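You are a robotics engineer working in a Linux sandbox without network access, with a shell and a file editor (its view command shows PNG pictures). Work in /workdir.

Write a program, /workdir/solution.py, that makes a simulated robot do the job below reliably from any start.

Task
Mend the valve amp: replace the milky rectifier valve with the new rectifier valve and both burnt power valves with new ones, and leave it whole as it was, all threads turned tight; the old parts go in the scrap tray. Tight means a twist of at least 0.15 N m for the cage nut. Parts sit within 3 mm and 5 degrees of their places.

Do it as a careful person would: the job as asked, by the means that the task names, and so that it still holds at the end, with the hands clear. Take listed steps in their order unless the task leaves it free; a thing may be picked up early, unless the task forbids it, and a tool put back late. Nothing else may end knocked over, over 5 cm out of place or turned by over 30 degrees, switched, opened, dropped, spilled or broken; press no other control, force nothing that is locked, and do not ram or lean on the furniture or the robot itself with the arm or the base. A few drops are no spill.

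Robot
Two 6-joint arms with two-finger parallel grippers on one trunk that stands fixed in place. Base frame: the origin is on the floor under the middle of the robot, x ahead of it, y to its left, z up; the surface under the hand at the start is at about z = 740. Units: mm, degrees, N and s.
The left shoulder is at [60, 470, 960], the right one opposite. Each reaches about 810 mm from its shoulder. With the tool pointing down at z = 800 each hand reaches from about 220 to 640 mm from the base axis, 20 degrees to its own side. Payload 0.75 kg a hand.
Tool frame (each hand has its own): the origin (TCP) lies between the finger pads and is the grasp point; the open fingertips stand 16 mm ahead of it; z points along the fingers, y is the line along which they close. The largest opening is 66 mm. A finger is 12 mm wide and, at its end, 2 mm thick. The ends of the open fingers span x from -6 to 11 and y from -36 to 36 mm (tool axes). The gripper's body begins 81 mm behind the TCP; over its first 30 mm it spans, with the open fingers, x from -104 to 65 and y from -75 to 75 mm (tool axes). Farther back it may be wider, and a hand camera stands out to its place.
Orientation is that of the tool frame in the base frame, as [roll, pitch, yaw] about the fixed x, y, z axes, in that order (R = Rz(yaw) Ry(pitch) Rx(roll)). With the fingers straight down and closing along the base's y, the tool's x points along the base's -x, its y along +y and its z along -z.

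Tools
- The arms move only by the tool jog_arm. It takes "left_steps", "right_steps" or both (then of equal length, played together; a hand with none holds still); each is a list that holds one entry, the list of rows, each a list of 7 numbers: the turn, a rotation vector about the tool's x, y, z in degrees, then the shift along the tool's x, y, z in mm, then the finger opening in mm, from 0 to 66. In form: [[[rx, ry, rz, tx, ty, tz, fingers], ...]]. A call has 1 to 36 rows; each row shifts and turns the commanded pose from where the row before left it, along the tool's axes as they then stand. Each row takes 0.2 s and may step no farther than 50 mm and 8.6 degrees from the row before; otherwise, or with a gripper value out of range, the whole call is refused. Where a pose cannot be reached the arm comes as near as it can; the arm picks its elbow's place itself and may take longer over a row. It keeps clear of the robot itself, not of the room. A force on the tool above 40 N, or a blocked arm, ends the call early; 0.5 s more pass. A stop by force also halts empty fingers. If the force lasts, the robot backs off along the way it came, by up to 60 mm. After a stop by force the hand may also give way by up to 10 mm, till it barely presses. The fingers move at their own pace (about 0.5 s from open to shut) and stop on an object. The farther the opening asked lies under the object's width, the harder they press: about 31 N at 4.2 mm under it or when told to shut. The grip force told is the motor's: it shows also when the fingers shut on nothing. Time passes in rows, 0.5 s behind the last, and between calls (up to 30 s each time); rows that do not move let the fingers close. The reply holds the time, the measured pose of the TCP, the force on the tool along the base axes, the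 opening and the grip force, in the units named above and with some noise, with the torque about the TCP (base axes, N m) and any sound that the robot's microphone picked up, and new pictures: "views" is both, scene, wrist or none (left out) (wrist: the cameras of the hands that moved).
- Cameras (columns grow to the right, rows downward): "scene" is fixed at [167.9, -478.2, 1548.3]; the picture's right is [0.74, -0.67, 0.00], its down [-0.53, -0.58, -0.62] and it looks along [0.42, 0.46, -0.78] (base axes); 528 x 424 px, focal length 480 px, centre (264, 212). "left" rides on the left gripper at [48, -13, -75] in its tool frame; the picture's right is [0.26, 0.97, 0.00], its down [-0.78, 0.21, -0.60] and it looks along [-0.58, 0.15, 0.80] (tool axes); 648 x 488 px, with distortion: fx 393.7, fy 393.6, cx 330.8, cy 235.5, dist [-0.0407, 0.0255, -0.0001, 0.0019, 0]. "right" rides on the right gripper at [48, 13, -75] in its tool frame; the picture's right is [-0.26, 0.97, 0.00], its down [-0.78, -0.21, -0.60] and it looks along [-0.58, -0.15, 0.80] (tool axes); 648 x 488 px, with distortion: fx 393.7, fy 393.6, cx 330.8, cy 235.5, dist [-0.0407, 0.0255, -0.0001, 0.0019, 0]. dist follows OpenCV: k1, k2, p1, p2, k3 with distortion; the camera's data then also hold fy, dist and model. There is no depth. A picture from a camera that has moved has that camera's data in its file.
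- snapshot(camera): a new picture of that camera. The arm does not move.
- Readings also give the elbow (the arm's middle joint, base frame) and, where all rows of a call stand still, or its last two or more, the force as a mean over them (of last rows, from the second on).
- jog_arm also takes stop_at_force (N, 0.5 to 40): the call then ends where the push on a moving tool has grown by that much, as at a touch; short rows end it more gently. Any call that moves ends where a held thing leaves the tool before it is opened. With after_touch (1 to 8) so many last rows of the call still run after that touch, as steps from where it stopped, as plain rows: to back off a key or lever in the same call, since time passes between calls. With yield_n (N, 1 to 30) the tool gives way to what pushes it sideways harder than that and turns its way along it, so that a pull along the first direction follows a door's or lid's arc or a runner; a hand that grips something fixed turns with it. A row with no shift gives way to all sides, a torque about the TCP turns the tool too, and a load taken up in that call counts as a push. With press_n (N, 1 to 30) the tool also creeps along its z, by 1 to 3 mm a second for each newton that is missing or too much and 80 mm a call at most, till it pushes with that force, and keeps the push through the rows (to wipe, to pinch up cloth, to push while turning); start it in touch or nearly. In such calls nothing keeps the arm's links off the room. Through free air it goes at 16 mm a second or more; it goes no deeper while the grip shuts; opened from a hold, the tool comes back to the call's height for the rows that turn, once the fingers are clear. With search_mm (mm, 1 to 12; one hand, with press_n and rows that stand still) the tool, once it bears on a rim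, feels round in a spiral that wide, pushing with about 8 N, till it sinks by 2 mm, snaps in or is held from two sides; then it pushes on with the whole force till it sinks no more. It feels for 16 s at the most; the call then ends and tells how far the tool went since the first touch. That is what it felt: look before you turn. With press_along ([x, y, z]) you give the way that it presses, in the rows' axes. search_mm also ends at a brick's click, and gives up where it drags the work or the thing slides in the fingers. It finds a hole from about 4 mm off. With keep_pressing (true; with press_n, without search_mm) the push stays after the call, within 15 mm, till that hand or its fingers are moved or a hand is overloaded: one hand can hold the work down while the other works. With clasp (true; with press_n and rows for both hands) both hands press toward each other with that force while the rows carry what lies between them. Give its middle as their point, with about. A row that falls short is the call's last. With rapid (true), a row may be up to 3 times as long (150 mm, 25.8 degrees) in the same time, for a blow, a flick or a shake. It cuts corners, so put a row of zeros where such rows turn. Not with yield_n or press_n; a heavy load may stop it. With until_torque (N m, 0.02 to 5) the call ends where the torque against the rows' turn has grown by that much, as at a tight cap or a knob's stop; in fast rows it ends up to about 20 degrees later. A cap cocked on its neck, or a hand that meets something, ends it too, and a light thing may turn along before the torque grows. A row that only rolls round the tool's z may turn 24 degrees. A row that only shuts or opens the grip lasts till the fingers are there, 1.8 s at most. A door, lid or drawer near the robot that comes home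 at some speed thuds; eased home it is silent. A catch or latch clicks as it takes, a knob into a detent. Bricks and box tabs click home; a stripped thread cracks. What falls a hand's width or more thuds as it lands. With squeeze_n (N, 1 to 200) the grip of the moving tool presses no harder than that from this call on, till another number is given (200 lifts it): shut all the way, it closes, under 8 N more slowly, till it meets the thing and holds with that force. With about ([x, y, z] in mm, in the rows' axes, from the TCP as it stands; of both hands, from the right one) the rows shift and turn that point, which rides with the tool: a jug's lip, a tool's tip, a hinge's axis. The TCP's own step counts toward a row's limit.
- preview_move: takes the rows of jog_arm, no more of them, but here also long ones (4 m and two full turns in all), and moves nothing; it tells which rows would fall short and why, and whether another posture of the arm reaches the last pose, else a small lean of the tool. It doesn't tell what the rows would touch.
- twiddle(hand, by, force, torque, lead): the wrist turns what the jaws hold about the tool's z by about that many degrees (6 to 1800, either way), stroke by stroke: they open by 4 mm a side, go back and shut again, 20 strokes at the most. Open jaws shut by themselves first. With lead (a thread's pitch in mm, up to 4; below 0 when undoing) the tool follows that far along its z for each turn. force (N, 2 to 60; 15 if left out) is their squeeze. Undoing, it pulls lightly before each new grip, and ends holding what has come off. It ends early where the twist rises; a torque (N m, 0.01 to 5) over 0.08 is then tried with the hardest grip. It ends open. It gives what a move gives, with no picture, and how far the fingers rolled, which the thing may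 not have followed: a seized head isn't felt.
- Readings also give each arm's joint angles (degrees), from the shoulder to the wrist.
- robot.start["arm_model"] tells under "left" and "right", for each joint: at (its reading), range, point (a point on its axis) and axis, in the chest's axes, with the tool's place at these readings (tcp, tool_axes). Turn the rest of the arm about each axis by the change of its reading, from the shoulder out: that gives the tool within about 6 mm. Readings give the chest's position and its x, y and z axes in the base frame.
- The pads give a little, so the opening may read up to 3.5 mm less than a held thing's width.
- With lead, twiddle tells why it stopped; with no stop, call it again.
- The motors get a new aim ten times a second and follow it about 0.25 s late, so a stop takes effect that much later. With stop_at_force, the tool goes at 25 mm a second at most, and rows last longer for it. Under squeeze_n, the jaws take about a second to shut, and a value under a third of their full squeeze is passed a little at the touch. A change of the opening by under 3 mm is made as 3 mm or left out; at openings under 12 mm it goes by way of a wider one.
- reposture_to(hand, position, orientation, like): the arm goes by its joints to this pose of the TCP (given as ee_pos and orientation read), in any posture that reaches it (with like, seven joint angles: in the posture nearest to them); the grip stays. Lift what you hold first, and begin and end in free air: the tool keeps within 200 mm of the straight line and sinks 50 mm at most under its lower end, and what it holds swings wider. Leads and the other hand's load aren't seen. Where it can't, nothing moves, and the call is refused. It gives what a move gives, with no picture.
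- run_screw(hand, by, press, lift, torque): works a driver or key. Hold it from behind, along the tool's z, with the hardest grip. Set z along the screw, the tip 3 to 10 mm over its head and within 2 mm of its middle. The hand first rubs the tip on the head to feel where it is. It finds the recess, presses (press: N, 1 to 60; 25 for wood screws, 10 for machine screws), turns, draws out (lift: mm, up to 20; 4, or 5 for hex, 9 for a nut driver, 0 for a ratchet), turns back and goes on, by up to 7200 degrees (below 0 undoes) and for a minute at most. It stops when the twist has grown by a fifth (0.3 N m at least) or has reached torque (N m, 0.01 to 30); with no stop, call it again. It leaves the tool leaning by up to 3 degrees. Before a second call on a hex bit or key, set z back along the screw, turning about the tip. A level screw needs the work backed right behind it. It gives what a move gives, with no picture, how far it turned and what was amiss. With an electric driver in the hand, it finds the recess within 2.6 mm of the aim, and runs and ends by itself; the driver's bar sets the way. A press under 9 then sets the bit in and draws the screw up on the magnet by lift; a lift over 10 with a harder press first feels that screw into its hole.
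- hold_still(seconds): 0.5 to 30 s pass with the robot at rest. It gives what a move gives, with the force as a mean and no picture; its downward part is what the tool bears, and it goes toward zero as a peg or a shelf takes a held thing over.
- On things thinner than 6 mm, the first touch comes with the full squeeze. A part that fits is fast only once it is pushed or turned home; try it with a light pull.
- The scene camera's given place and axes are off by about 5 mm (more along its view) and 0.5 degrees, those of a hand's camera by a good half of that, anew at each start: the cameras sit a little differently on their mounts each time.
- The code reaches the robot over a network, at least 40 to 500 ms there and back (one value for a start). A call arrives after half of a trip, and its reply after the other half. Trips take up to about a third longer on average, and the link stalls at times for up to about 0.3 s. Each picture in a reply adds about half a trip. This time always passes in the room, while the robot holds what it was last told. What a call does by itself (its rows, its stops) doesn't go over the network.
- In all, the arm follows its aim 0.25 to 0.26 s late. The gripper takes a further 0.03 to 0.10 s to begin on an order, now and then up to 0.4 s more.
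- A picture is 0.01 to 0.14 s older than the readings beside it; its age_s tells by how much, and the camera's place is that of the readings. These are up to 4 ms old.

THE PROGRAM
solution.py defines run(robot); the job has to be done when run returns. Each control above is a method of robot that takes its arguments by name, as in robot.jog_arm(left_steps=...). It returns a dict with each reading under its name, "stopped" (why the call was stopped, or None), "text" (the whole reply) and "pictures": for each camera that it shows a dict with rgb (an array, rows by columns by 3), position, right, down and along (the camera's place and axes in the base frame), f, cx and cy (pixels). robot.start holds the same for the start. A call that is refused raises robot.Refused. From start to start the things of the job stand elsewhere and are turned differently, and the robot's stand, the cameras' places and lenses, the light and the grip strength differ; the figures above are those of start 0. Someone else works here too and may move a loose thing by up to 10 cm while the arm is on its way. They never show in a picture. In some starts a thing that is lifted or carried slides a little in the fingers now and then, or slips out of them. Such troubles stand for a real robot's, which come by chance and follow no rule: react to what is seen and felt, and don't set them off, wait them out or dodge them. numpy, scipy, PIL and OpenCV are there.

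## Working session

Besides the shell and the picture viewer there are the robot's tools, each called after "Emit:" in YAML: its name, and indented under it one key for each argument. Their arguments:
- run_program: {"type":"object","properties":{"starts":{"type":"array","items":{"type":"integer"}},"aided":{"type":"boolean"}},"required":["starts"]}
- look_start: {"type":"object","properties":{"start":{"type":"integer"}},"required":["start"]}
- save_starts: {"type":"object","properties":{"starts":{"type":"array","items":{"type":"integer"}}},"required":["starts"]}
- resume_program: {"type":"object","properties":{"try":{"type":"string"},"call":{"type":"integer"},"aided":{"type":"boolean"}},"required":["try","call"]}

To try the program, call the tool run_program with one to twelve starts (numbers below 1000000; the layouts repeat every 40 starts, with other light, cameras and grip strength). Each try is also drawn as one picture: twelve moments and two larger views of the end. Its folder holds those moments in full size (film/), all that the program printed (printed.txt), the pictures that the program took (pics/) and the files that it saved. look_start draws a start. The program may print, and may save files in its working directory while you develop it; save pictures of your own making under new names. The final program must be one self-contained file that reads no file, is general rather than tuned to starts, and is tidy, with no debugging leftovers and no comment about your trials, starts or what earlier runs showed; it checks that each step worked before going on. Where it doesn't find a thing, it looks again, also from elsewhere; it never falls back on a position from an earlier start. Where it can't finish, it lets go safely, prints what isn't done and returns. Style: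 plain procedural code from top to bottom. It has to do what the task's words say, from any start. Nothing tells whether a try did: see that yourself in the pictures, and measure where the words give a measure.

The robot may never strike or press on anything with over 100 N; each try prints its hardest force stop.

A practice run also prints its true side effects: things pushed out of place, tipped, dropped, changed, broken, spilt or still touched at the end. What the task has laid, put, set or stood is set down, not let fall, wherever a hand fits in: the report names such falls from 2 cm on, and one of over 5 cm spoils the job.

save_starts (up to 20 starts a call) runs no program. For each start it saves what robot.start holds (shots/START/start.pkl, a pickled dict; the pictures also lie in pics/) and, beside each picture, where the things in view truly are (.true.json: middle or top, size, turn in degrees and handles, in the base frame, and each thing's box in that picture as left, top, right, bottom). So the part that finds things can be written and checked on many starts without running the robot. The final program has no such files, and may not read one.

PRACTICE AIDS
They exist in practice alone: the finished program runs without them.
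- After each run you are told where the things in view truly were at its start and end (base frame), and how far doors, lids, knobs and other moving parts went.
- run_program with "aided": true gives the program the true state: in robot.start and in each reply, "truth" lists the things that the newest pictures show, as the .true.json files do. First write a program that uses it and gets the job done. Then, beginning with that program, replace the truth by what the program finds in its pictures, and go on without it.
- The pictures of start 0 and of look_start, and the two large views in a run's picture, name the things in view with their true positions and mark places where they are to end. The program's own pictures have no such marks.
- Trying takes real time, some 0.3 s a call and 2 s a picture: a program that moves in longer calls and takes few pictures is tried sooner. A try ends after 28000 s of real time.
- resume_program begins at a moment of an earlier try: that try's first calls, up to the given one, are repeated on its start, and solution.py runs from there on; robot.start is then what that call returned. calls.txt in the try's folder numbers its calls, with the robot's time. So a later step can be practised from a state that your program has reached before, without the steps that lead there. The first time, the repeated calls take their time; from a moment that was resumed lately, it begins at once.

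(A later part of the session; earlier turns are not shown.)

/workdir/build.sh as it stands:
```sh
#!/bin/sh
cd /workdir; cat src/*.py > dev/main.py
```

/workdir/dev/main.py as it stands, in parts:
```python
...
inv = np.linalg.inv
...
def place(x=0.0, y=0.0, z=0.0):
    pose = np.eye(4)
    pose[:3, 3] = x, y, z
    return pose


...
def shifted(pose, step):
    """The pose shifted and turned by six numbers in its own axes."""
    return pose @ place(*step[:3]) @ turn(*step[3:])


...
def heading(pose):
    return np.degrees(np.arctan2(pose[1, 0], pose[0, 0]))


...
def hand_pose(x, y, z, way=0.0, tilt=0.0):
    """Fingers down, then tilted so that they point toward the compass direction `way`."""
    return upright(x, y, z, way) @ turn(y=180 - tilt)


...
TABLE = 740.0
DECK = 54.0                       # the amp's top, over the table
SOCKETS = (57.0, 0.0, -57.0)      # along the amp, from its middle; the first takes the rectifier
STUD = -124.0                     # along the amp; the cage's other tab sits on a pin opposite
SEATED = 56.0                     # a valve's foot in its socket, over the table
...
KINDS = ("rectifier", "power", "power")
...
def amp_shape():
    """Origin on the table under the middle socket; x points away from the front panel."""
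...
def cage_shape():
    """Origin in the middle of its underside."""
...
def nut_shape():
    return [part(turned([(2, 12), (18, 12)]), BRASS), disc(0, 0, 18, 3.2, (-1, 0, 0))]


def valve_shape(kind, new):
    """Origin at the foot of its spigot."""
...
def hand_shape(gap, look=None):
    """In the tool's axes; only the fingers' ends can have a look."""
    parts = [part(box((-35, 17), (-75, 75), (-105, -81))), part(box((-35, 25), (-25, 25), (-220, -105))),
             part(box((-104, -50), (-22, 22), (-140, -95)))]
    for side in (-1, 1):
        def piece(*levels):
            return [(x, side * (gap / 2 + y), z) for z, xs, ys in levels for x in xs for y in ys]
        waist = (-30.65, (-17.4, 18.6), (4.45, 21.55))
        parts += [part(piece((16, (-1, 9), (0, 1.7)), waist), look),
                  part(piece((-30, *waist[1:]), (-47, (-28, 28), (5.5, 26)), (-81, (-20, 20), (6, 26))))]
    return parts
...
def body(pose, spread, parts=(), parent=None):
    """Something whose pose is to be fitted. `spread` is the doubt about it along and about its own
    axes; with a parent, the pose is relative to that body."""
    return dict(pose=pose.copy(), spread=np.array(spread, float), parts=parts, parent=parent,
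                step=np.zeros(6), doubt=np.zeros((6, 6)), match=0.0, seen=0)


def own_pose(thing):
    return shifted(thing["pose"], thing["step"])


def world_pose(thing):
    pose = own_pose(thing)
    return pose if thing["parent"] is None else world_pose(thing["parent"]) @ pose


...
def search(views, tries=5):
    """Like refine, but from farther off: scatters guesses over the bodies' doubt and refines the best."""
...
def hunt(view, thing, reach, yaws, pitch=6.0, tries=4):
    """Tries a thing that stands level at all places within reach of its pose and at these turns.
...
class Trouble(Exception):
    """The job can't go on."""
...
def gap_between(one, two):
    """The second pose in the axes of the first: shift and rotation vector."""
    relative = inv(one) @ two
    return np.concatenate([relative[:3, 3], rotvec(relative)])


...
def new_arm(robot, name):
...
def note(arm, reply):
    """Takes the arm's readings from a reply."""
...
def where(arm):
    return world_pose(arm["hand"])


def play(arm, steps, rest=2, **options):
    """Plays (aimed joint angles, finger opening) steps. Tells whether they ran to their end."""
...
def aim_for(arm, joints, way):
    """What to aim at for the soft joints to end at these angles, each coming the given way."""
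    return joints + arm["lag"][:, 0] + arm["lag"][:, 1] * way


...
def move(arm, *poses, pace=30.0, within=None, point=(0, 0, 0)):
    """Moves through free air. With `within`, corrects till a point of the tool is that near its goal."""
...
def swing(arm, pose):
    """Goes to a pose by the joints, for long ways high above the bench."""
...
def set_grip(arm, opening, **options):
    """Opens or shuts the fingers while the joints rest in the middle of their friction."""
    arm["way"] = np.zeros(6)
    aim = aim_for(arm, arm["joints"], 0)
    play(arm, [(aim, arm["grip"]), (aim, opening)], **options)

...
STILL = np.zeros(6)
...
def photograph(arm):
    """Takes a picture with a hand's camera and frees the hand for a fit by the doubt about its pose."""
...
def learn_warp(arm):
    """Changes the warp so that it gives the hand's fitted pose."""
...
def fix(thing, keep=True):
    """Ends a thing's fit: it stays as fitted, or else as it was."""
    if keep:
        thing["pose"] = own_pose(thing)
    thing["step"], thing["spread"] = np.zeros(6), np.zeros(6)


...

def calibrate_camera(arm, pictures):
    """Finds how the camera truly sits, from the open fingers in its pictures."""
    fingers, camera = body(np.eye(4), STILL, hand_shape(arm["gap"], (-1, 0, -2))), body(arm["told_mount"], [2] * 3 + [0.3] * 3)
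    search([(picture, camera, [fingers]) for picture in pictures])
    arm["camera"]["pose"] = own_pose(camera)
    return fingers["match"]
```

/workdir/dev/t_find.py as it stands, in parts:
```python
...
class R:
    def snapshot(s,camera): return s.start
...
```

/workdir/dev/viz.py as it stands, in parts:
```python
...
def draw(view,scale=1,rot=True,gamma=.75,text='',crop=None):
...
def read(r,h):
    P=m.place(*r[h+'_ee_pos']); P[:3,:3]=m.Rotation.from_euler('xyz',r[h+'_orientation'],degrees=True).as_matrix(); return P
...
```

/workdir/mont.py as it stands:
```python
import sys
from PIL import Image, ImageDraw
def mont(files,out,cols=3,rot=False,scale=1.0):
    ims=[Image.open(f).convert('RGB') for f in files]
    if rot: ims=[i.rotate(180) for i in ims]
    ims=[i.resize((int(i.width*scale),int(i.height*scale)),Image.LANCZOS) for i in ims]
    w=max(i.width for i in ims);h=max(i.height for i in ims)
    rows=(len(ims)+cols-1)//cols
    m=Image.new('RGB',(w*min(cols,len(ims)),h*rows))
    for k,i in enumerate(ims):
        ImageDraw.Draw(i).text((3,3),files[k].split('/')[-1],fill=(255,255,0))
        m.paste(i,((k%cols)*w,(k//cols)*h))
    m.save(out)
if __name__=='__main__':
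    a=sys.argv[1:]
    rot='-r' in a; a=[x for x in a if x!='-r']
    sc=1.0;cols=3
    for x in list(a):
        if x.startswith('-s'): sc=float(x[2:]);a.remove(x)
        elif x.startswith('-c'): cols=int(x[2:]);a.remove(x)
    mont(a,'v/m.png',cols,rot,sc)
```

View /workdir/v/m.png

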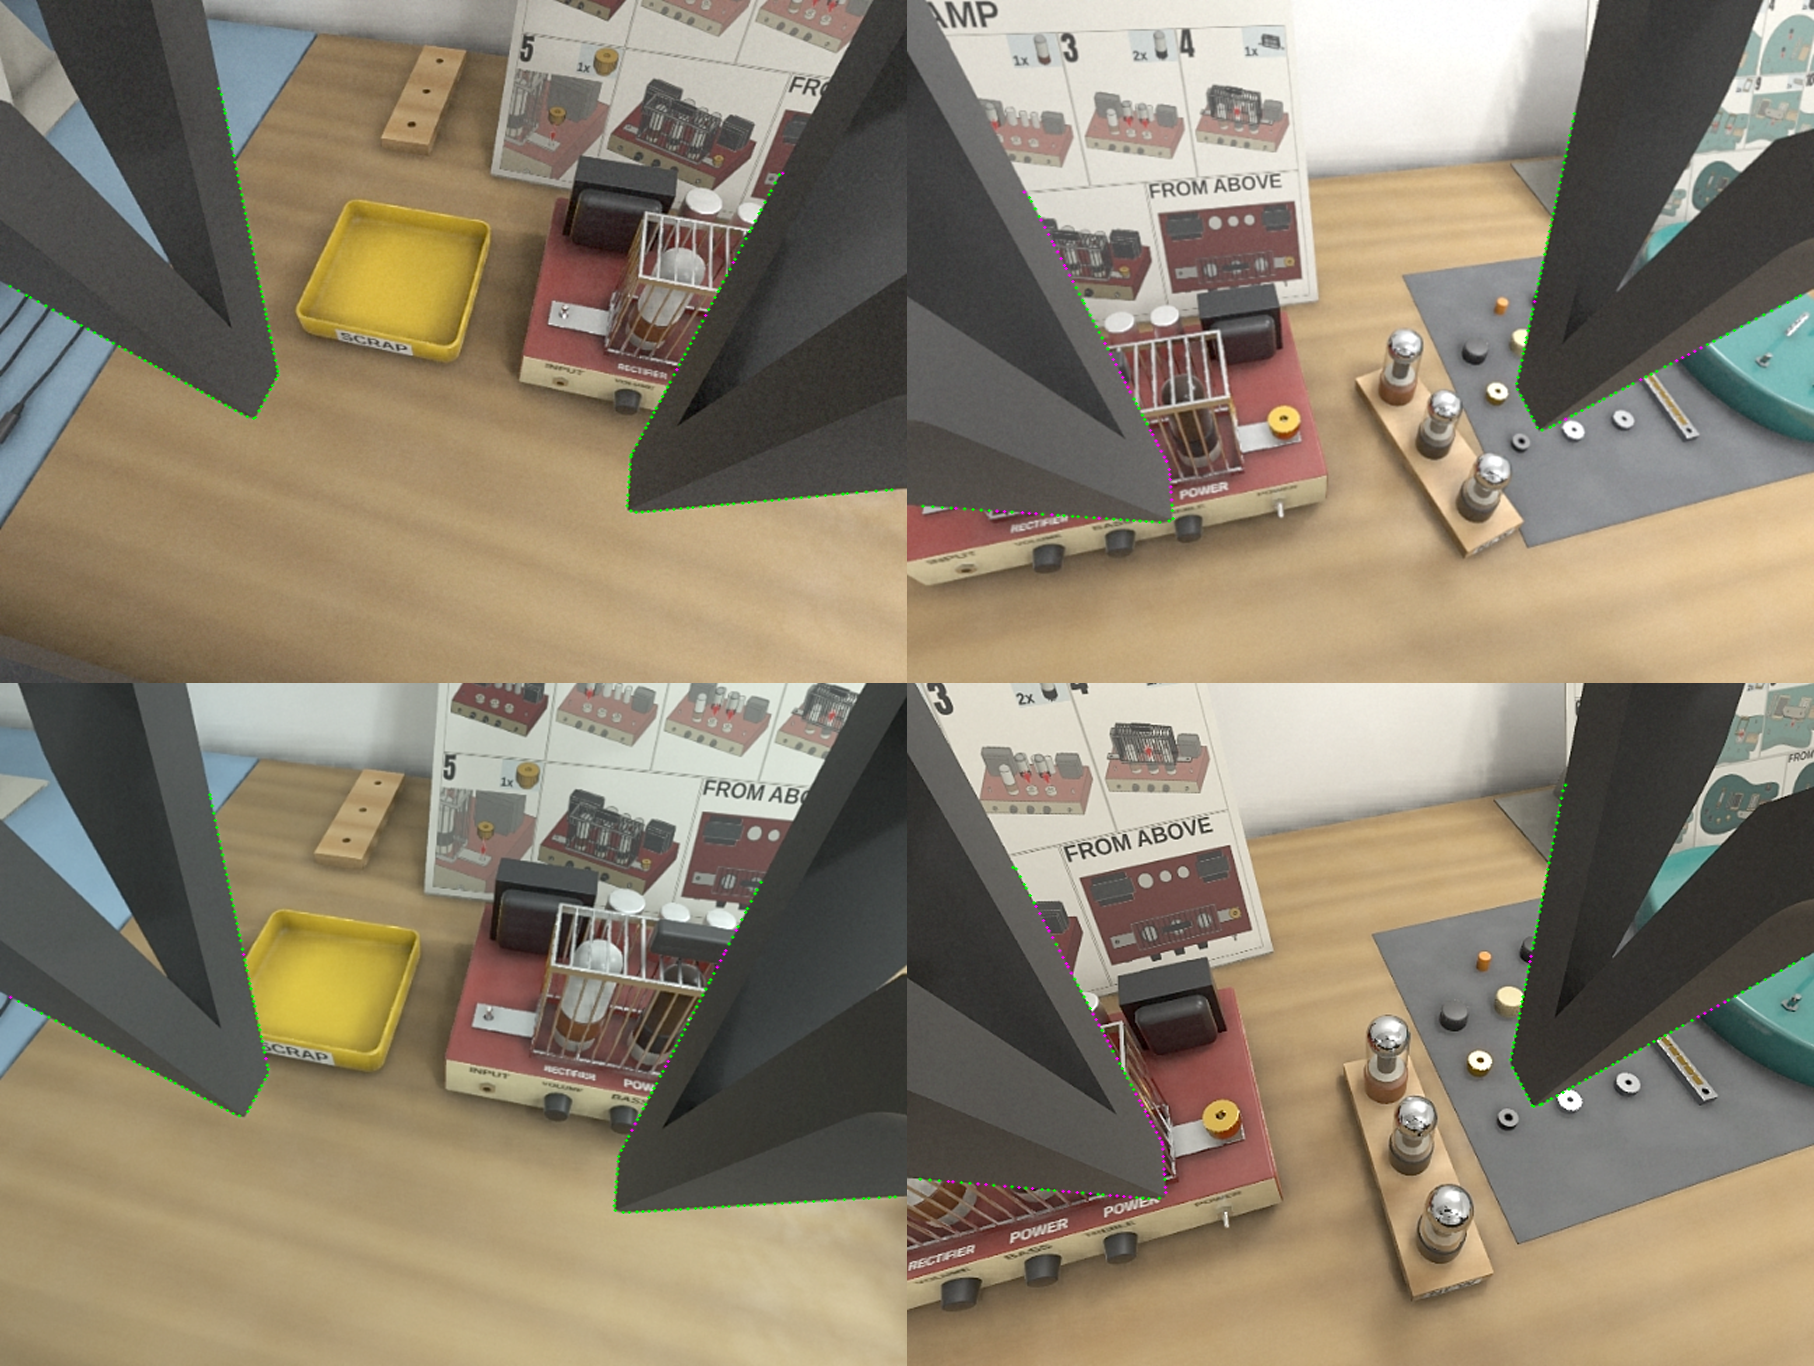

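```bash
cd /workdir; python3 - <<'E'
p='src/b_shapes.py';s=open(p).read()
s=s.replace("(4.45, 21.55))","(4.3, 20.9))").replace("(16, (-1, 9), (0, 1.7))","(16.3, (-1.2, 8.8), (0, 1.75))")
open(p,'w').write(s)
p='src/e_look.py';s=open(p).read()
s=s[:s.index('def calibrate_camera')]+'''def calibrate_camera(arm, pictures):
    """Finds how the camera truly sits, from the open fingers in its pictures."""
    fingers = body(np.eye(4), STILL, hand_shape(arm["gap"], (-1, 0, -2)))
    camera = body(arm["told_mount"], [2.3] * 3 + [0.3] * 3)
    search([(picture, camera, [fingers]) for picture in pictures])
    arm["camera"]["pose"] = own_pose(camera)
    return fingers["match"] > 0.5


def in_view(cell, loose=()):
    """The amp, the hands and these loose things, with all that rests on them."""
    things = [cell["amp"], cell["left"]["hand"], cell["right"]["hand"]]
    things += [thing for thing in loose if not any(thing is other for other in things)]
    return things + [thing for thing in cell["parts"] if any(thing["parent"] is other for other in things)
                     and not any(thing is other for other in things)]


def look(cell, arms, loose=(), reach=0.0, yaws=(0,)):
    """Fits the hands and the loose (thing, spread) pairs to new pictures of these hands' cameras.
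    With a reach, the first loose thing is also sought that far around. A poor fit changes nothing."""
    things = in_view(cell, [thing for thing, _ in loose])
    views = [(photograph(arm), arm["camera"], things) for arm in arms]
    before = [thing["pose"] for thing, _ in loose]
    for thing, spread in loose:
        thing["spread"] = np.array(spread, float)
    search(views)
    if reach and not matches(loose[0][0]):
        hunt(views[0], loose[0][0], reach, heading(before[0]) + np.array(yaws, float))
    amp = cell["amp"]
    good = all(matches(thing) for thing, _ in loose) and (matches(amp, 40) or bool(loose) and amp["seen"] < 60)
    for (thing, _), pose in zip(loose, before):
        thing["pose"] = thing["pose"] if good else pose
        fix(thing, good)
    for arm in arms:
        if good:
            learn_warp(arm)
        fix(arm["hand"], False)
    return good


def matches(thing, least=12):
    return thing["match"] > 0.55 and thing["match"] * thing["seen"] > least


def find_amp(cell, arm):
    """Seeks the amp with a hand's camera. Gives the hand's pose in the amp's axes, and the amp's pose."""
    for x, y, way in ((310, 130, 0), (300, 220, -20), (330, 60, 10), (260, 320, -10)):
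        swing(arm, hand_pose(x, y * arm["side"], 1090, way * arm["side"]))
        picture = photograph(arm)
        if not calibrate_camera(arm, [arm["robot"].start["pictures"][arm["name"]], picture]):
            continue
        amp, cage = body(place(520, 0, TABLE), [8, 8, 0, 0, 0, 3], amp_shape()), dict(cell["cage"])
        cage["parent"], arm["hand"]["spread"] = amp, np.array([6, 6, 6, 3, 3, 1.0])
        hunt((picture, arm["camera"], [arm["hand"], amp, cage]), amp, 168, np.arange(-30, 31, 6.0), 8.0)
        if matches(amp, 80) and matches(cage):
            return inv(own_pose(amp)) @ where(arm), own_pose(amp)
        fix(arm["hand"], False)
    raise Trouble("the amp wasn't found")


def survey(robot):
    """Finds the amp with both hands, and sets up what is known about the bench."""
    amp = body(np.eye(4), STILL, amp_shape())
    cell = dict(left=new_arm(robot, "left"), right=new_arm(robot, "right"), amp=amp,
                cage=body(place(z=DECK), STILL, cage_shape(), amp),
                nut=body(place(0, STUD, DECK + 3), STILL, nut_shape(), amp),
                old=[body(place(0, y, SEATED), STILL, valve_shape(kind, False), amp) for y, kind in zip(SOCKETS, KINDS)])
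    cell["parts"] = [cell["cage"], cell["nut"], *cell["old"]]
    arms = cell["left"], cell["right"]
    hands, (one, two) = zip(*[find_amp(cell, arm) for arm in arms])
    amp["pose"] = shifted(one, gap_between(one, two) / 2)
    for arm, hand in zip(arms, hands):
        arm["hand"]["pose"], arm["hand"]["step"] = amp["pose"] @ hand, np.zeros(6)
        learn_warp(arm)
        fix(arm["hand"])
    return cell
'''
open(p,'w').write(s)
E
./build.sh
cat > dev/hook.py <<'E'
"""dev harness: logs calls, saves overlays of all fits, checkpoints"""
import sys, pickle, time, os, glob, cv2, numpy as np
import main as m, viz
np.set_printoptions(precision=1,suppress=True,linewidth=220)
S=dict(calls=0,looks=0,robot=None,t=0,views=None,obs=[],base=0)
_tr=open('trace.txt','a')
def tr(*a): print(f"[{S['calls']} {S['t']:.0f}s]",*a,file=_tr,flush=True)
def say(*a): print(f"[{S['calls']}]",*a); tr(*a)
class Robot:
    def __init__(s,r): s._r=r; s.start=r.start; s.Refused=r.Refused; S['robot']=s
    def __reduce__(s): return (get_robot,())
    def __getattr__(s,n):
        f=getattr(s._r,n)
        def call(**k):
            r=f(**k); S['calls']+=1; S['t']=r.get('t',S['t']); S['reply']=r
            if r.get('truth'): S['truth']=r['truth']
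            if n!='snapshot':
                h=k.get('hand') or ('left' if 'left_steps' in k else 'right')
                rows=k.get(h+'_steps',[[]])[0]
                extra={a:b for a,b in r.items() if not a.startswith(('left_','right_','chest','left joints','right joints')) and a not in('stopped','text','t','pictures','truth')}
                tr(n,h[0],len(rows),{a:b for a,b in k.items() if 'steps' not in a and a not in ('views','hand')} or '',np.array(r[h+'_ee_pos']),'F',np.array(r.get(h+'_mean force',r[h+'_wrist_force'])),'T',r[h+'_wrist_torque'],'gap',r[h+'_finger_gap'],r[h+'_finger_force'],r['stopped'] or '',extra or '')
            return r
        return call
def get_robot(): return S['robot']
_refine=m.refine
def refine(views,*a,**k):
    S['views']=views; return _refine(views,*a,**k)
m.refine=refine
def name_of(cell,t):
    for k,v in cell.items():
        if v is t: return k
        if isinstance(v,list) and k!='parts':
            for i,w in enumerate(v):
                if w is t: return f'{k}{i}'
    return '?'
def save_views(tag):
    for i,v in enumerate(S['views']):
        cv2.imwrite(f"fit_{S['calls']:03d}_{i}.jpg",viz.draw(v,text=f"{S['calls']} {tag}"),[1,92])
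_look=m.look
def look(cell,arms,loose=(),*a,**k):
    t=time.time(); before=[m.where(x) for x in arms]; lb=[x['pose'] for x,_ in loose]
    caller=sys._getframe(1).f_code.co_name
    ok=_look(cell,arms,loose,*a,**k)
    tr('LOOK',caller,'ok' if ok else 'FAILED',f"amp {cell['amp']['match']:.2f}/{cell['amp']['seen']}",*[f"{x['name'][0]}{m.gap_between(b,m.where(x))}" for x,b in zip(arms,before)],
       *[f"{name_of(cell,x)} {x['match']:.2f}/{x['seen']} d{m.gap_between(b,x['pose'])}" for (x,_),b in zip(loose,lb)],f'{time.time()-t:.1f}s')
    if not ok: print(f"[{S['calls']}] look failed in",caller)
    save_views(caller)
    S['obs'].append(dict(call=S['calls'],caller=caller,ok=ok,amp=cell['amp']['pose'],seen=cell['amp']['seen']*cell['amp']['match'],
        arms={x['name']:dict(joints=x['joints'],pose=m.where(x),gap=x['gap'],mount=x['camera']['pose'],doubt=x['hand']['doubt'].copy()) for x in arms},
        hands={n:(m.where(cell[n]),cell[n]['gap']) for n in('left','right')},
        things={name_of(cell,x):m.world_pose(x) for x in S['views'][0][2]}))
    pickle.dump(S['obs'],open('obs.pkl','wb'))
    return ok
m.look=look
def checkpoint(cell,name):
    pickle.dump((cell,S['calls']),open(f'ck_{name}.pkl','wb')); say('checkpoint',name)
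def restore(run,name):
    cell,S['calls']=pickle.load(open(glob.glob(f'/workdir/runs/{run:03d}_*/ck_{name}.pkl')[0],'rb')); return cell
def rel(cell,pose): return m.gap_between(cell['amp']['pose'],pose)
def snap(robot,cam): return robot.snapshot(camera=cam)
def truth(*words):
    for t in S.get('truth',[]):
        if any(w in t['name'] for w in words): say('  truth',{k:v for k,v in t.items() if k not in('box','size')})
E
cat > solution.py <<'E'
import sys; sys.path.insert(0,'/workdir/dev')
import hook; from hook import say,checkpoint,rel
from main import *
def run(robot):
    robot=hook.Robot(robot)
    cell=survey(robot); A=cell['amp']['pose']; R=cell['right']; L=cell['left']
    say('amp',A[:3,3],heading(A),R['warp'],L['warp'])
    checkpoint(cell,'survey')
    def show(arm,P,tag): say(tag,gap_between(P,where(arm)),'lag',arm['lag'][:,0].round(2).tolist(),arm['lag'][:,1].round(2).tolist())
    P=A@hand_pose(-90,60,200,-30,25); move(L,P); show(L,P,'L'); look(cell,[L])
    P=A@hand_pose(0,STUD-15,200,90); move(R,P); show(R,P,'high'); look(cell,[R])
    P=A@hand_pose(0,STUD,115,90); move(R,P,within=1.5); show(R,P,'low'); look(cell,[R])
    P=A@hand_pose(0,STUD,78,90); set_grip(R,36); move(R,P,pace=10,within=.7); show(R,P,'at'); look(cell,[R])
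    move(R,P,pace=10,within=.7); show(R,P,'at')
    checkpoint(cell,'atnut')
    move(L,A@hand_pose(-95,-70,130,-30,45)); look(cell,[L,R])
    checkpoint(cell,'atnut2')
E
```

```text
(no output)
```

Emit:
run_program:
  starts: [0]
  aided: true

```text
start 0: the program ran to its end; ended at 51 s after 28 calls; force stops 0; side effects: none; picture: runs/010_start0/film.png
truly, at the start (base frame, mm): valve cage middle [501.0, -50.0, 854.0], turned -90.0 degrees; new rectifier valve middle [547.0, -287.0, 789.0], turned -77.0 degrees; new power valve middle [484.0, -302.0, 785.0], turned -77.0 degrees; new power valve middle [422.0, -316.0, 785.0], turned -77.0 degrees; cage nut middle [501.0, -174.0, 806.0], turned -90.0 degrees; milky rectifier valve middle [501.0, 7.0, 841.0], turned -90.0 degrees; burnt power valve middle [501.0, -50.0, 837.0], turned -90.0 degrees; burnt power valve middle [501.0, -107.0, 837.0], turned -90.0 degrees; scrap tray top [537.0, 230.0, 744.0], turned -90.0 degrees; valve holder middle [484.0, -302.0, 748.0], turned -77.0 degrees; valve amplifier middle [540.0, -50.0, 800.0], turned -90.0 degrees
truly, at the end (base frame, mm): valve cage middle [501.0, -50.0, 854.0], turned -90.0 degrees; new rectifier valve middle [547.0, -287.0, 789.0], turned -77.0 degrees; new power valve middle [484.0, -302.0, 785.0], turned -77.0 degrees; new power valve middle [422.0, -316.0, 785.0], turned -77.0 degrees; cage nut middle [501.0, -174.0, 806.0], turned -90.0 degrees; milky rectifier valve middle [501.0, 7.0, 841.0], turned -90.0 degrees; burnt power valve middle [501.0, -50.0, 837.0], turned -90.0 degrees; burnt power valve middle [501.0, -107.0, 837.0], turned -90.0 degrees; scrap tray top [537.0, 230.0, 744.0], turned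 -90.0 degrees; valve amplifier middle [540.0, -50.0, 800.0], turned -90.0 degrees; valve holder middle [484.0, -302.0, 748.0], turned -77.0 degrees; thumb nut middle [527.0, -385.0, 748.0], turned -90.0 degrees; tailpiece spacer middle [472.0, -385.0, 746.0], turned -90.0 degrees; tone knob middle [582.0, -385.0, 750.0], turned -90.0 degrees; thumb nut middle [527.0, -440.0, 748.0], turned -90.0 degrees; thumbwheel middle [472.0, -440.0, 746.0], turned -90.0 degrees
[6] amp [507.6 -50.7 740. ] 0.5432298558487756 [ 1.1  0.9 -0.7 -4.7  0.2 -0.4  2.1  4.7  0.3 -0.   0.  -0.   0.  -0.  -0. ] [ 1.7  0.2 -0.1 -4.7  1.8 -0.   3.3  1.2  0.5 -0.   0.  -0.   0.   0.  -0. ]
[6] checkpoint survey
[7] L [3.7 0.  4.6 0.  1.  0. ] lag [-0.05, -0.11, -0.17, 0.49, -0.16, -0.09] [0.15, 0.87, 0.29, 0.05, 0.15, 0.11]
[9] high [ 0.6  0.8  1.6 -0.2 -0.1  0.2] lag [0.12, -0.29, -0.25, -0.29, 0.04, 0.02] [0.15, 0.98, 0.3, 0.05, 0.16, 0.1]
[11] low [-1.3  0.1  0.1 -0.1 -0.  -0. ] lag [0.09, -0.41, -0.04, -0.34, -0.14, 0.03] [0.14, 0.98, 0.36, 0.05, 0.17, 0.1]
[19] at [-0.4 -0.  -0.5 -0.  -0.1  0.4] lag [0.02, -0.4, 0.02, -0.35, 0.01, 0.02] [0.15, 0.97, 0.38, 0.05, 0.15, 0.1]
[25] at [-0.4 -0.4  0.1  0.1 -0.1 -0.1] lag [0.01, -0.4, 0.12, -0.43, 0.08, 0.14] [0.15, 0.97, 0.34, 0.04, 0.14, 0.09]
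[25] checkpoint atnut
[28] checkpoint atnut2
```

```bash
cd /workdir; cat > f.sh <<'E'
#!/bin/sh
# usage: f.sh run [calls...]  -> montage of fit overlays
d=$(ls -d runs/$(printf %03d $1)_*); shift
if [ $# -eq 0 ]; then f=$(ls $d/fit_*.jpg); else f=""; for c in "$@"; do f="$f $(ls $d/fit_$(printf %03d $c)_*.jpg)"; done; fi
python3 mont.py -c3 $f
E
chmod +x f.sh; cat runs/010_start0/trace.txt | cut -c1-220; ./f.sh 10
```

```text
[1 2s] jog_arm l 4  [ 309.1  131.3 1088.6] F [ 3.4 -4.1  2.4] T [0.06, 0.05, 0.05] gap 66.1 0.0  
[3 7s] jog_arm l 7  [ 300.2  218.7 1092.8] F [ 2.8 -2.8  2. ] T [0.04, 0.09, 0.01] gap 66.1 0.1  
[5 11s] jog_arm r 4  [ 310.3 -129.3 1086.5] F [-2.6 -3.5 -1.9] T [-0.08, 0.04, -0.03] gap 66.1 0.1  
[6 11s] amp [507.6 -50.7 740. ] 0.5432298558487756 [ 1.1  0.9 -0.7 -4.7  0.2 -0.4  2.1  4.7  0.3 -0.   0.  -0.   0.  -0.  -0. ] [ 1.7  0.2 -0.1 -4.7  1.8 -0.   3.3  1.2  0.5 -0.   0.  -0.   0.   0.  -0. ]
[6 11s] checkpoint survey
[7 18s] jog_arm l 12  [412.6  -0.8 941.3] F [-2.6  4.2 -0.5] T [0.05, 0.09, 0.06] gap 66.1 0.0  
[7 18s] L [3.7 0.  4.6 0.  1.  0. ] lag [-0.05, -0.11, -0.17, 0.49, -0.16, -0.09] [0.15, 0.87, 0.29, 0.05, 0.15, 0.11]
[8 18s] LOOK run ok amp 0.92/207 l[-8.8  8.6 -1.9  0.2  1.  -0.4] 1.6s
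[9 23s] jog_arm r 15  [ 501.9 -190.5  943.5] F [-5.2 -2.9 -0.9] T [0.03, -0.11, -0.01] gap 66.1 0.0  
[9 23s] high [ 0.6  0.8  1.6 -0.2 -0.1  0.2] lag [0.12, -0.29, -0.25, -0.29, 0.04, 0.02] [0.15, 0.98, 0.3, 0.05, 0.16, 0.1]
[10 23s] LOOK run ok amp 0.77/347 r[-1.4 -3.  -2.4  0.5 -0.2  0.2] 1.6s
[11 26s] jog_arm r 5  [ 499.4 -175.2  857.7] F [0.5 0.1 1.2] T [-0.06, 0.05, 0.02] gap 66.1 0.0  
[11 26s] low [-1.3  0.1  0.1 -0.1 -0.  -0. ] lag [0.09, -0.41, -0.04, -0.34, -0.14, 0.03] [0.14, 0.98, 0.36, 0.05, 0.17, 0.1]
[12 26s] LOOK run ok amp 0.70/187 r[ 0.7  0.6  0.1 -0.2 -0.   0.1] 1.5s
[13 29s] jog_arm r 4  [ 498.9 -174.5  857.3] F [ 0.9  0.6 -0.3] T [0.04, -0.03, 0.01] gap 36.0 0.1  
[14 31s] jog_arm r 6  [ 499.2 -174.7  821.5] F [0.7 0.8 1.5] T [-0.02, 0.08, 0.01] gap 36.0 0.1  
[15 33s] jog_arm r 3  [ 499.7 -174.1  820.7] F [2.9 2.  5.5] T [0.53, -0.04, 0.09] gap 36.0 0.0  
[16 34s] jog_arm r 3  [ 499.1 -175.   821.3] F [-3.9 -1.7  1.4] T [0.11, -0.09, -0.02] gap 36.0 0.0  
[17 36s] jog_arm r 3  [ 498.  -175.6  821.7] F [-3.1 -1.8  2.1] T [0.02, -0.04, -0.02] gap 36.0 0.1  
[18 37s] jog_arm r 3  [ 500.4 -174.8  821.2] F [-0.7 -0.4  1.5] T [-0.03, 0.09, 0.0] gap 36.0 0.0  
[19 39s] jog_arm r 3  [ 499.1 -175.3  821.4] F [5.3 3.5 1.5] T [0.22, -0.01, -0.12] gap 36.0 0.0  
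[19 39s] at [-0.4 -0.  -0.5 -0.  -0.1  0.4] lag [0.02, -0.4, 0.02, -0.35, 0.01, 0.02] [0.15, 0.97, 0.38, 0.05, 0.15, 0.1]
[20 39s] LOOK run ok amp 0.72/111 r[ 0.1  1.5 -0.1 -0.1  0.1 -0. ] 1.4s
[21 41s] jog_arm r 3  [ 500.5 -174.6  821.4] F [0.  0.3 0.8] T [-0.03, 0.08, 0.0] gap 36.0 0.1  
[22 43s] jog_arm r 3  [ 498.5 -175.1  821.1] F [3.6 1.5 3.1] T [0.38, -0.02, -0.07] gap 36.0 0.0  
[23 44s] jog_arm r 3  [ 500.8 -175.   823.3] F [ 0.  -0.1  0.1] T [-0.04, 0.12, 0.0] gap 36.0 0.0  
[24 46s] jog_arm r 3  [ 498.1 -174.7  821.2] F [0.7 0.2 1.5] T [0.21, -0.02, 0.02] gap 36.0 0.0  
[25 47s] jog_arm r 3  [ 499.7 -175.1  821. ] F [-0.7 -0.3  1.1] T [0.05, -0.01, 0.01] gap 36.0 0.1  
[25 47s] at [-0.4 -0.4  0.1  0.1 -0.1 -0.1] lag [0.01, -0.4, 0.12, -0.43, 0.08, 0.14] [0.15, 0.97, 0.34, 0.04, 0.14, 0.09]
[25 47s] checkpoint atnut
[26 50s] jog_arm l 8  [ 381.7 -140.9  870.8] F [-2.1  5.6  1.2] T [0.05, 0.0, 0.06] gap 66.1 0.1  
[28 50s] LOOK run ok amp 0.84/224 l[ 0.4 -0.7 -1.4  0.2 -0.3 -0.2] r[-0.5  0.4 -1.6  0.  -0.  -0. ] 2.4s
[28 50s] checkpoint atnut2
```

View /workdir/v/m.png

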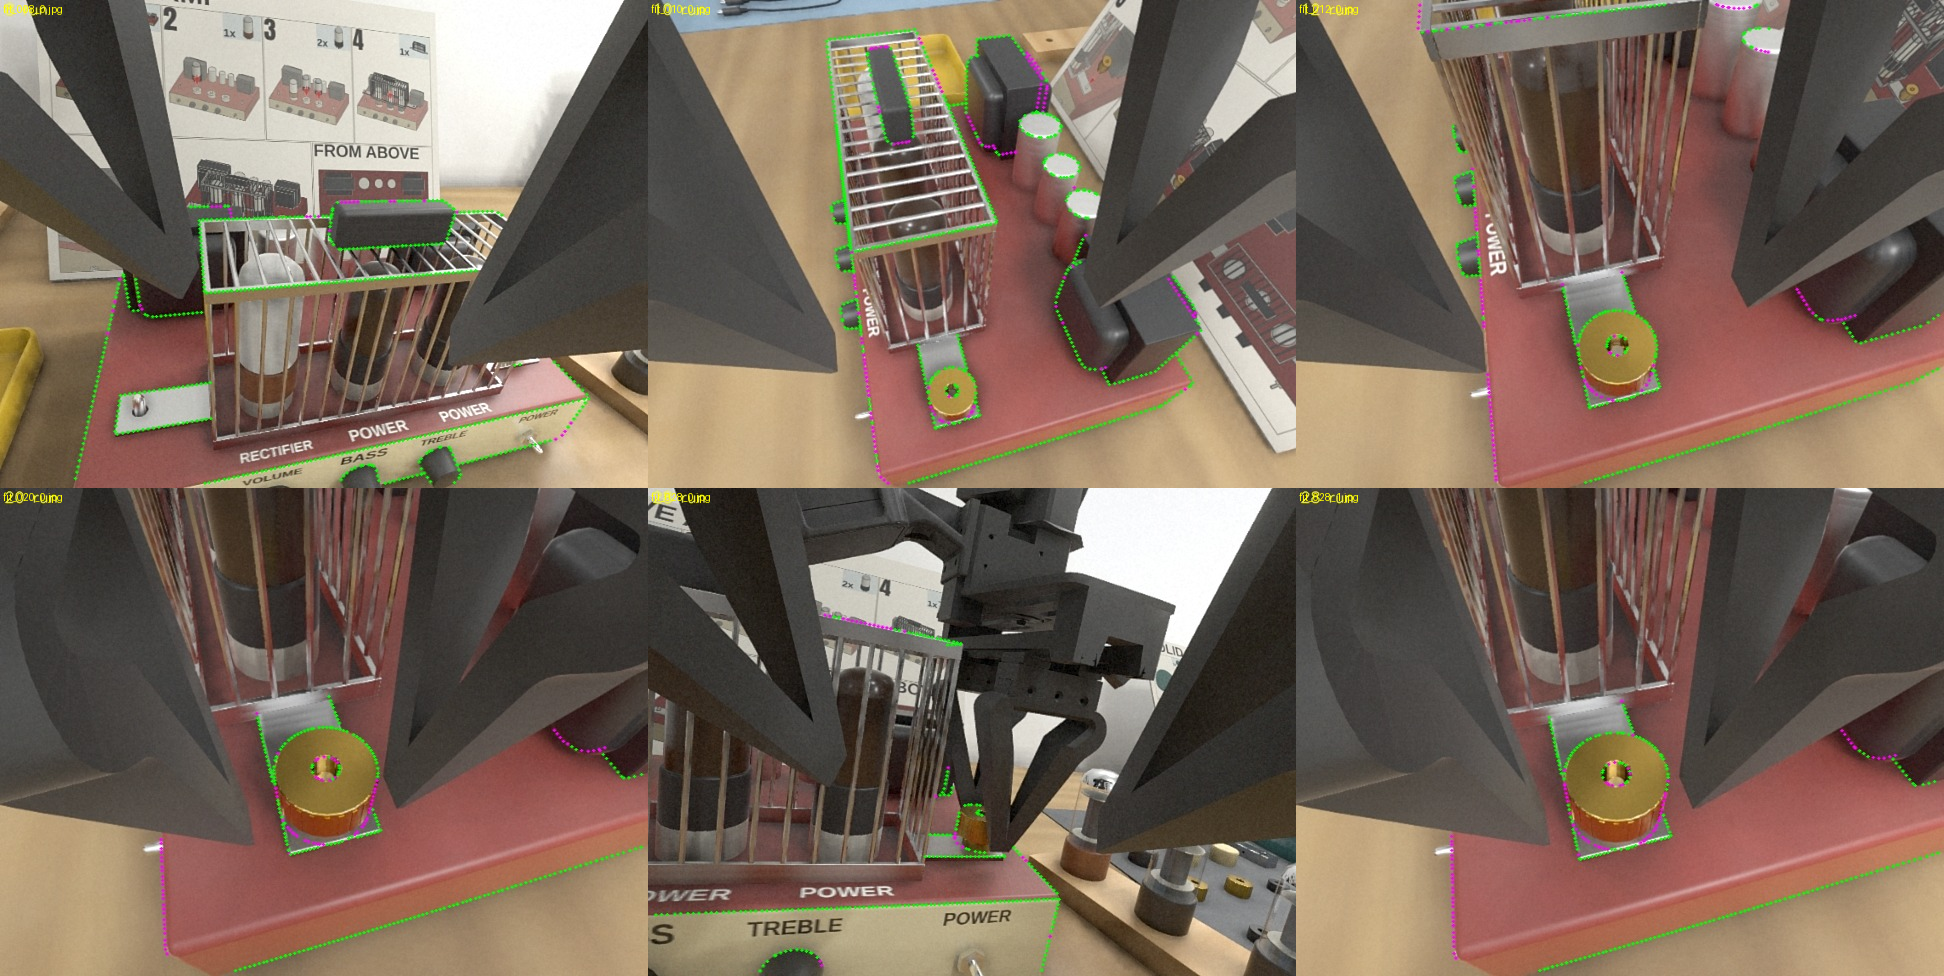

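```bash
cd /workdir; cat > solution.py <<'E'
import sys; sys.path.insert(0,'/workdir/dev')
import hook; from hook import say,checkpoint,rel
from main import *
def run(robot):
    robot=hook.Robot(robot)
    cell=hook.restore(10,'atnut2'); A=cell['amp']['pose']; R=cell['right']; L=cell['left']
    P=A@hand_pose(0,STUD,83,100); move(R,P,pace=10,within=1)
    for i in range(3):
        r=robot.twiddle(hand='right',by=-20,lead=-1); note(R,r)
        say(R['joints'],rel(cell,where(R))[:3],[l for l in r['text'].split('\n') if not l.startswith(('left','right_','chest'))])
        robot.snapshot(camera='left')
E
```

```text
(no output)
```

Emit:
resume_program:
  try: "010_start0"
  call: 28
  aided: true

```text
start 0: the program ran to its end; ended at 99 s after 11 calls; force stops 0; side effects: va nut is still touched; va cage is still touched; picture: runs/011_start0/film.png
truly, at the start (base frame, mm): valve cage middle [501.0, -50.0, 854.0], turned -90.0 degrees; new rectifier valve middle [547.0, -287.0, 789.0], turned -77.0 degrees; new power valve middle [484.0, -302.0, 785.0], turned -77.0 degrees; new power valve middle [422.0, -316.0, 785.0], turned -77.0 degrees; cage nut middle [501.0, -174.0, 806.0], turned -90.0 degrees; milky rectifier valve middle [501.0, 7.0, 841.0], turned -90.0 degrees; burnt power valve middle [501.0, -50.0, 837.0], turned -90.0 degrees; burnt power valve middle [501.0, -107.0, 837.0], turned -90.0 degrees; scrap tray top [537.0, 230.0, 744.0], turned -90.0 degrees; valve holder middle [484.0, -302.0, 748.0], turned -77.0 degrees; valve amplifier middle [540.0, -50.0, 800.0], turned -90.0 degrees
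truly, at the end (base frame, mm): valve cage middle [500.0, -50.0, 854.0], turned -90.0 degrees; new rectifier valve middle [547.0, -287.0, 789.0], turned -77.0 degrees; new power valve middle [484.0, -302.0, 785.0], turned -77.0 degrees; new power valve middle [422.0, -316.0, 785.0], turned -77.0 degrees; cage nut middle [500.0, -174.0, 806.0], turned -85.0 degrees; milky rectifier valve middle [501.0, 7.0, 841.0], turned -90.0 degrees; burnt power valve middle [500.0, -50.0, 837.0], turned -90.0 degrees; burnt power valve middle [500.0, -107.0, 837.0], turned -90.0 degrees; scrap tray top [537.0, 230.0, 744.0], turned -90.0 degrees; valve holder middle [484.0, -302.0, 748.0], turned -77.0 degrees; valve amplifier middle [539.0, -50.0, 800.0], turned -90.0 degrees; thumb nut middle [527.0, -385.0, 748.0], turned -90.0 degrees; tailpiece spacer middle [472.0, -385.0, 746.0], turned -90.0 degrees; tone knob middle [582.0, -385.0, 750.0], turned -90.0 degrees; thumb nut middle [527.0, -440.0, 748.0], turned -90.0 degrees; thumbwheel middle [472.0, -440.0, 746.0], turned -90.0 degrees
[34] [ 30.8  43.1  70.    3.7  66.2 -95.2] [   8.  -137.9   77.9] ['t: 82.9', 'fingers rolled: -20.0', 'strokes: 2']
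[36] [  30.7   43.4   68.9    4.6   67.6 -115.6] [   7.8 -136.4   80.3] ['t: 91.4', 'fingers rolled: -20.0', 'strokes: 1']
[38] [  30.6   44.1   67.3    5.6   67.9 -135.7] [  11.2 -130.6   81.3] ['t: 98.4', 'fingers rolled: -20.0', 'strokes: 1']
```

```bash
cd /workdir; cat runs/011_start0/trace.txt | cut -c1-220; cat runs/011_start0/calls.txt | tail -14; python3 mont.py -r -c3 runs/011_start0/pics/*_left.png
```

```text
[29 53s] jog_arm r 4  [ 498.9 -176.2  822.7] F [ 4.9  3.1 -1.4] T [-0.01, 0.01, -0.05] gap 36.0 0.0  
[30 54s] jog_arm r 3  [ 495.4 -176.6  822.1] F [ 5.3  3.3 -1.4] T [-0.07, 0.05, -0.03] gap 36.0 0.1  
[31 56s] jog_arm r 3  [ 499.6 -175.6  826.1] F [ 1.4  0.9 -1.7] T [-0.01, 0.07, 0.02] gap 36.0 0.0  
[32 57s] jog_arm r 3  [ 497.7 -176.1  824.7] F [ 5.2  3.1 -1.3] T [-0.01, 0.01, -0.02] gap 36.0 0.1  
[33 59s] jog_arm r 3  [ 498.7 -175.9  826.3] F [ 0.1 -0.3 -2. ] T [0.08, -0.06, -0.03] gap 36.0 0.0  
[34 83s] twiddle r 0 {'by': -20, 'lead': -1} [ 506.8 -189.5  820.8] F [-0.2 -7.2  1.5] T [0.47, 0.06, -0.23] gap 65.5 0.0  {'fingers rolled': -20.0, 'strokes': 2}
[34 83s] [ 30.8  43.1  70.    3.7  66.2 -95.2] [   8.  -137.9   77.9] ['t: 82.9', 'fingers rolled: -20.0', 'strokes: 2']
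[36 91s] twiddle r 0 {'by': -20, 'lead': -1} [ 506.6 -188.1  823.4] F [-0.8 -6.7  2.9] T [0.59, -0.1, 0.06] gap 31.1 0.1  {'fingers rolled': -20.0, 'strokes': 1}
[36 91s] [  30.7   43.4   68.9    4.6   67.6 -115.6] [   7.8 -136.4   80.3] ['t: 91.4', 'fingers rolled: -20.0', 'strokes: 1']
[38 98s] twiddle r 0 {'by': -20, 'lead': -1} [ 510.1 -182.5  824.7] F [ 1.8 -0.9  1. ] T [0.07, 0.08, -0.01] gap 26.6 0.0  {'fingers rolled': -20.0, 'strokes': 1}
[38 98s] [  30.6   44.1   67.3    5.6   67.9 -135.7] [  11.2 -130.6   81.3] ['t: 98.4', 'fingers rolled: -20.0', 'strokes: 1']
26 49.9 s jog_arm
27 50.3 s snapshot
28 50.9 s snapshot
29 52.8 s jog_arm
30 54.3 s jog_arm
31 55.8 s jog_arm
32 57.3 s jog_arm
33 58.8 s jog_arm
34 82.9 s twiddle
35 83.4 s snapshot
36 91.4 s twiddle
37 91.8 s snapshot
38 98.4 s twiddle
39 98.8 s snapshot
```

View /workdir/v/m.png

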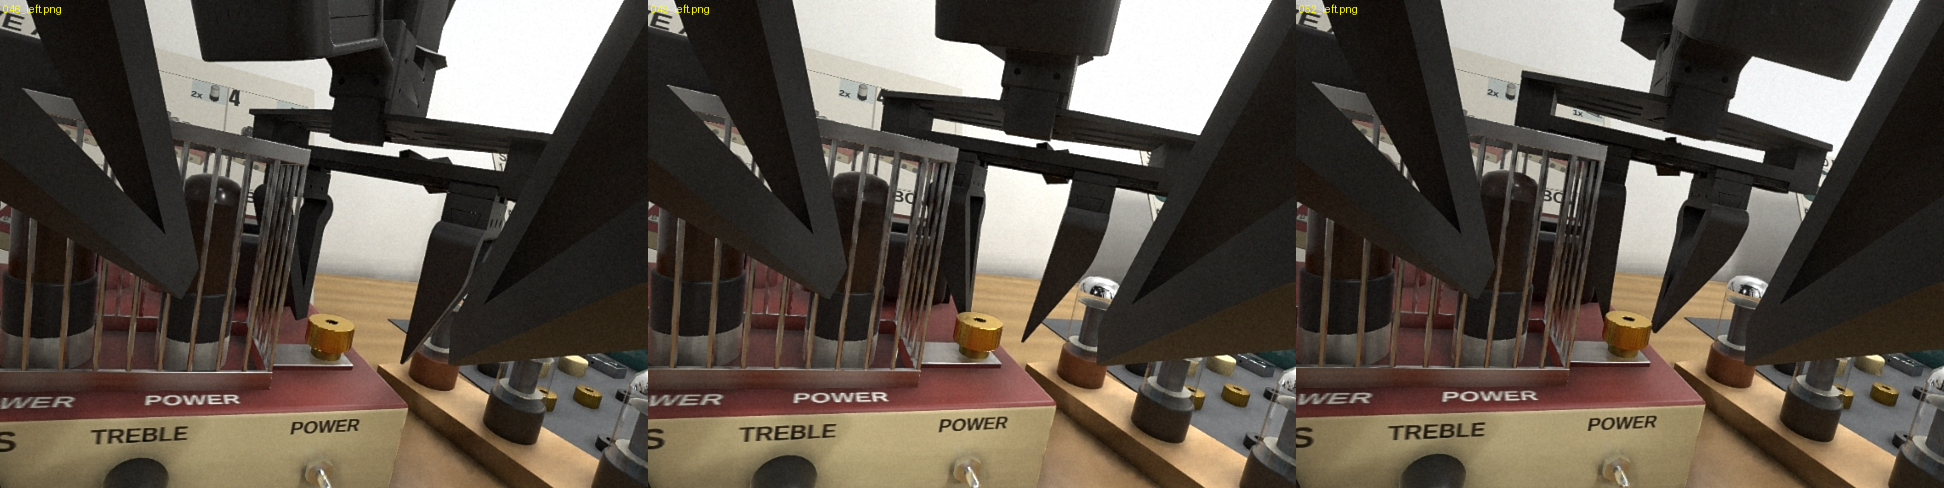

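```bash
cd /workdir
cat > solution.py <<'E'
import sys; sys.path.insert(0,'/workdir/dev')
import hook; from hook import say,checkpoint,rel,truth
from main import *
def run(robot):
    robot=hook.Robot(robot)
    cell=hook.restore(10,'atnut2'); A=cell['amp']['pose']; R=cell['right']; L=cell['left']
    P=A@hand_pose(0,STUD,57+11,90,15)@place(-2,0,-10); move(R,place(z=20)@P,pace=10); look(cell,[R]); move(R,P,pace=10,within=1)
    checkpoint(cell,'tilted')
    set_grip(R,33)
    aim=aim_for(R,R['joints'],0); e=np.eye(6)[5]
    for i in range(12):
        st=[]
        for k in range(1 if i<2 else 3):
            st+=[(aim+30*e,33),(aim+30*e,33),(aim+30*e,0),(aim-30*e,0),(aim-30*e,0),(aim-30*e,33)]
        play(R,st[:-1] if i<2 else st)
        if i<2:
            robot.snapshot(camera='left'); play(R,st[-1:])
        robot.snapshot(camera='left')
        say(rel(cell,where(R))[:3],[(t['centre'],t['yaw']) for t in hook.S['truth'] if t['name']=='cage nut'])
E
python3 -c "
import json;print(json.load(open('/workdir/shots/0/pics/000_scene.true.json')))" | head -c 700
```

```text
{'time_s': 0.0, 'things': [{'name': 'valve cage', 'centre': [501.0, -50.0, 854.0], 'size': [270.0, 58.0, 120.0], 'yaw': -90.0, 'tilt': 0, 'foot_top_z': [794.0, 914.0], 'box': [198, 170, 296, 286]}, {'name': 'new rectifier valve', 'centre': [547.0, -287.0, 789.0], 'size': [35.0, 35.0, 90.0], 'yaw': -77.0, 'tilt': 0, 'foot_top_z': [744.0, 834.0], 'box': [337, 288, 362, 324]}, {'name': 'new power valve', 'centre': [484.0, -302.0, 785.0], 'size': [32.0, 32.0, 82.0], 'yaw': -77.0, 'tilt': 0, 'foot_top_z': [744.0, 826.0], 'box': [320, 319, 342, 351]}, {'name': 'new power valve', 'centre': [422.0, -316.0, 785.0], 'size': [32.0, 32.0, 82.0], 'yaw': -77.0, 'tilt': 0, 'foot_top_z': [744.0, 826.0], 'bo
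```

Emit:
resume_program:
  try: "010_start0"
  call: 28
  aided: true

```text
start 0: the program ran to its end; ended at 178 s after 35 calls; force stops 0; side effects: none; picture: runs/012_start0/film.png
truly, at the start (base frame, mm): valve cage middle [501.0, -50.0, 854.0], turned -90.0 degrees; new rectifier valve middle [547.0, -287.0, 789.0], turned -77.0 degrees; new power valve middle [484.0, -302.0, 785.0], turned -77.0 degrees; new power valve middle [422.0, -316.0, 785.0], turned -77.0 degrees; cage nut middle [501.0, -174.0, 806.0], turned -90.0 degrees; milky rectifier valve middle [501.0, 7.0, 841.0], turned -90.0 degrees; burnt power valve middle [501.0, -50.0, 837.0], turned -90.0 degrees; burnt power valve middle [501.0, -107.0, 837.0], turned -90.0 degrees; scrap tray top [537.0, 230.0, 744.0], turned -90.0 degrees; valve holder middle [484.0, -302.0, 748.0], turned -77.0 degrees; valve amplifier middle [540.0, -50.0, 800.0], turned -90.0 degrees
truly, at the end (base frame, mm): valve cage middle [501.0, -50.0, 854.0], turned -90.0 degrees; new rectifier valve middle [547.0, -287.0, 789.0], turned -77.0 degrees; new power valve middle [484.0, -302.0, 785.0], turned -77.0 degrees; new power valve middle [422.0, -316.0, 785.0], turned -77.0 degrees; cage nut middle [500.0, -174.0, 810.0], turned -85.0 degrees; milky rectifier valve middle [501.0, 7.0, 841.0], turned -90.0 degrees; burnt power valve middle [501.0, -50.0, 837.0], turned -90.0 degrees; burnt power valve middle [500.0, -107.0, 837.0], turned -90.0 degrees; scrap tray top [537.0, 230.0, 744.0], turned -90.0 degrees; valve amplifier middle [540.0, -50.0, 800.0], turned -90.0 degrees; valve holder middle [484.0, -302.0, 748.0], turned -77.0 degrees; thumb nut middle [527.0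, -385.0, 748.0], turned -90.0 degrees; tailpiece spacer middle [472.0, -385.0, 746.0], turned -90.0 degrees; tone knob middle [582.0, -385.0, 750.0], turned -90.0 degrees; thumb nut middle [527.0, -440.0, 748.0], turned -90.0 degrees; thumbwheel middle [472.0, -440.0, 746.0], turned -90.0 degrees
[30] look failed in run
[34] checkpoint tilted
[39] [   0.4 -125.1   78.6] [([501.0, -174.0, 806.0], -39.0)]
[43] [   0.2 -125.5   78.9] [([501.0, -174.0, 806.0], 6.0)]
[45] [   0.7 -125.1   79. ] [([501.0, -174.0, 807.0], 139.0)]
[47] [   0.6 -125.4   79.6] [([501.0, -174.0, 807.0], -87.0)]
[49] [   0.4 -124.4   79.9] [([501.0, -174.0, 807.0], 50.0)]
[51] [   0.7 -125.4   79. ] [([500.0, -174.0, 808.0], -176.0)]
[53] [   1.  -125.6   79.3] [([500.0, -174.0, 808.0], -41.0)]
[55] [  -0.2 -125.    80. ] [([500.0, -174.0, 808.0], 95.0)]
[57] [   0.5 -125.4   79.6] [([500.0, -174.0, 809.0], -131.0)]
[59] [  -0.1 -125.7   79.4] [([500.0, -174.0, 809.0], 5.0)]
[61] [  -0.1 -124.6   79.6] [([500.0, -174.0, 810.0], 140.0)]
[63] [   0.3 -123.7   79.6] [([500.0, -174.0, 810.0], -85.0)]
```

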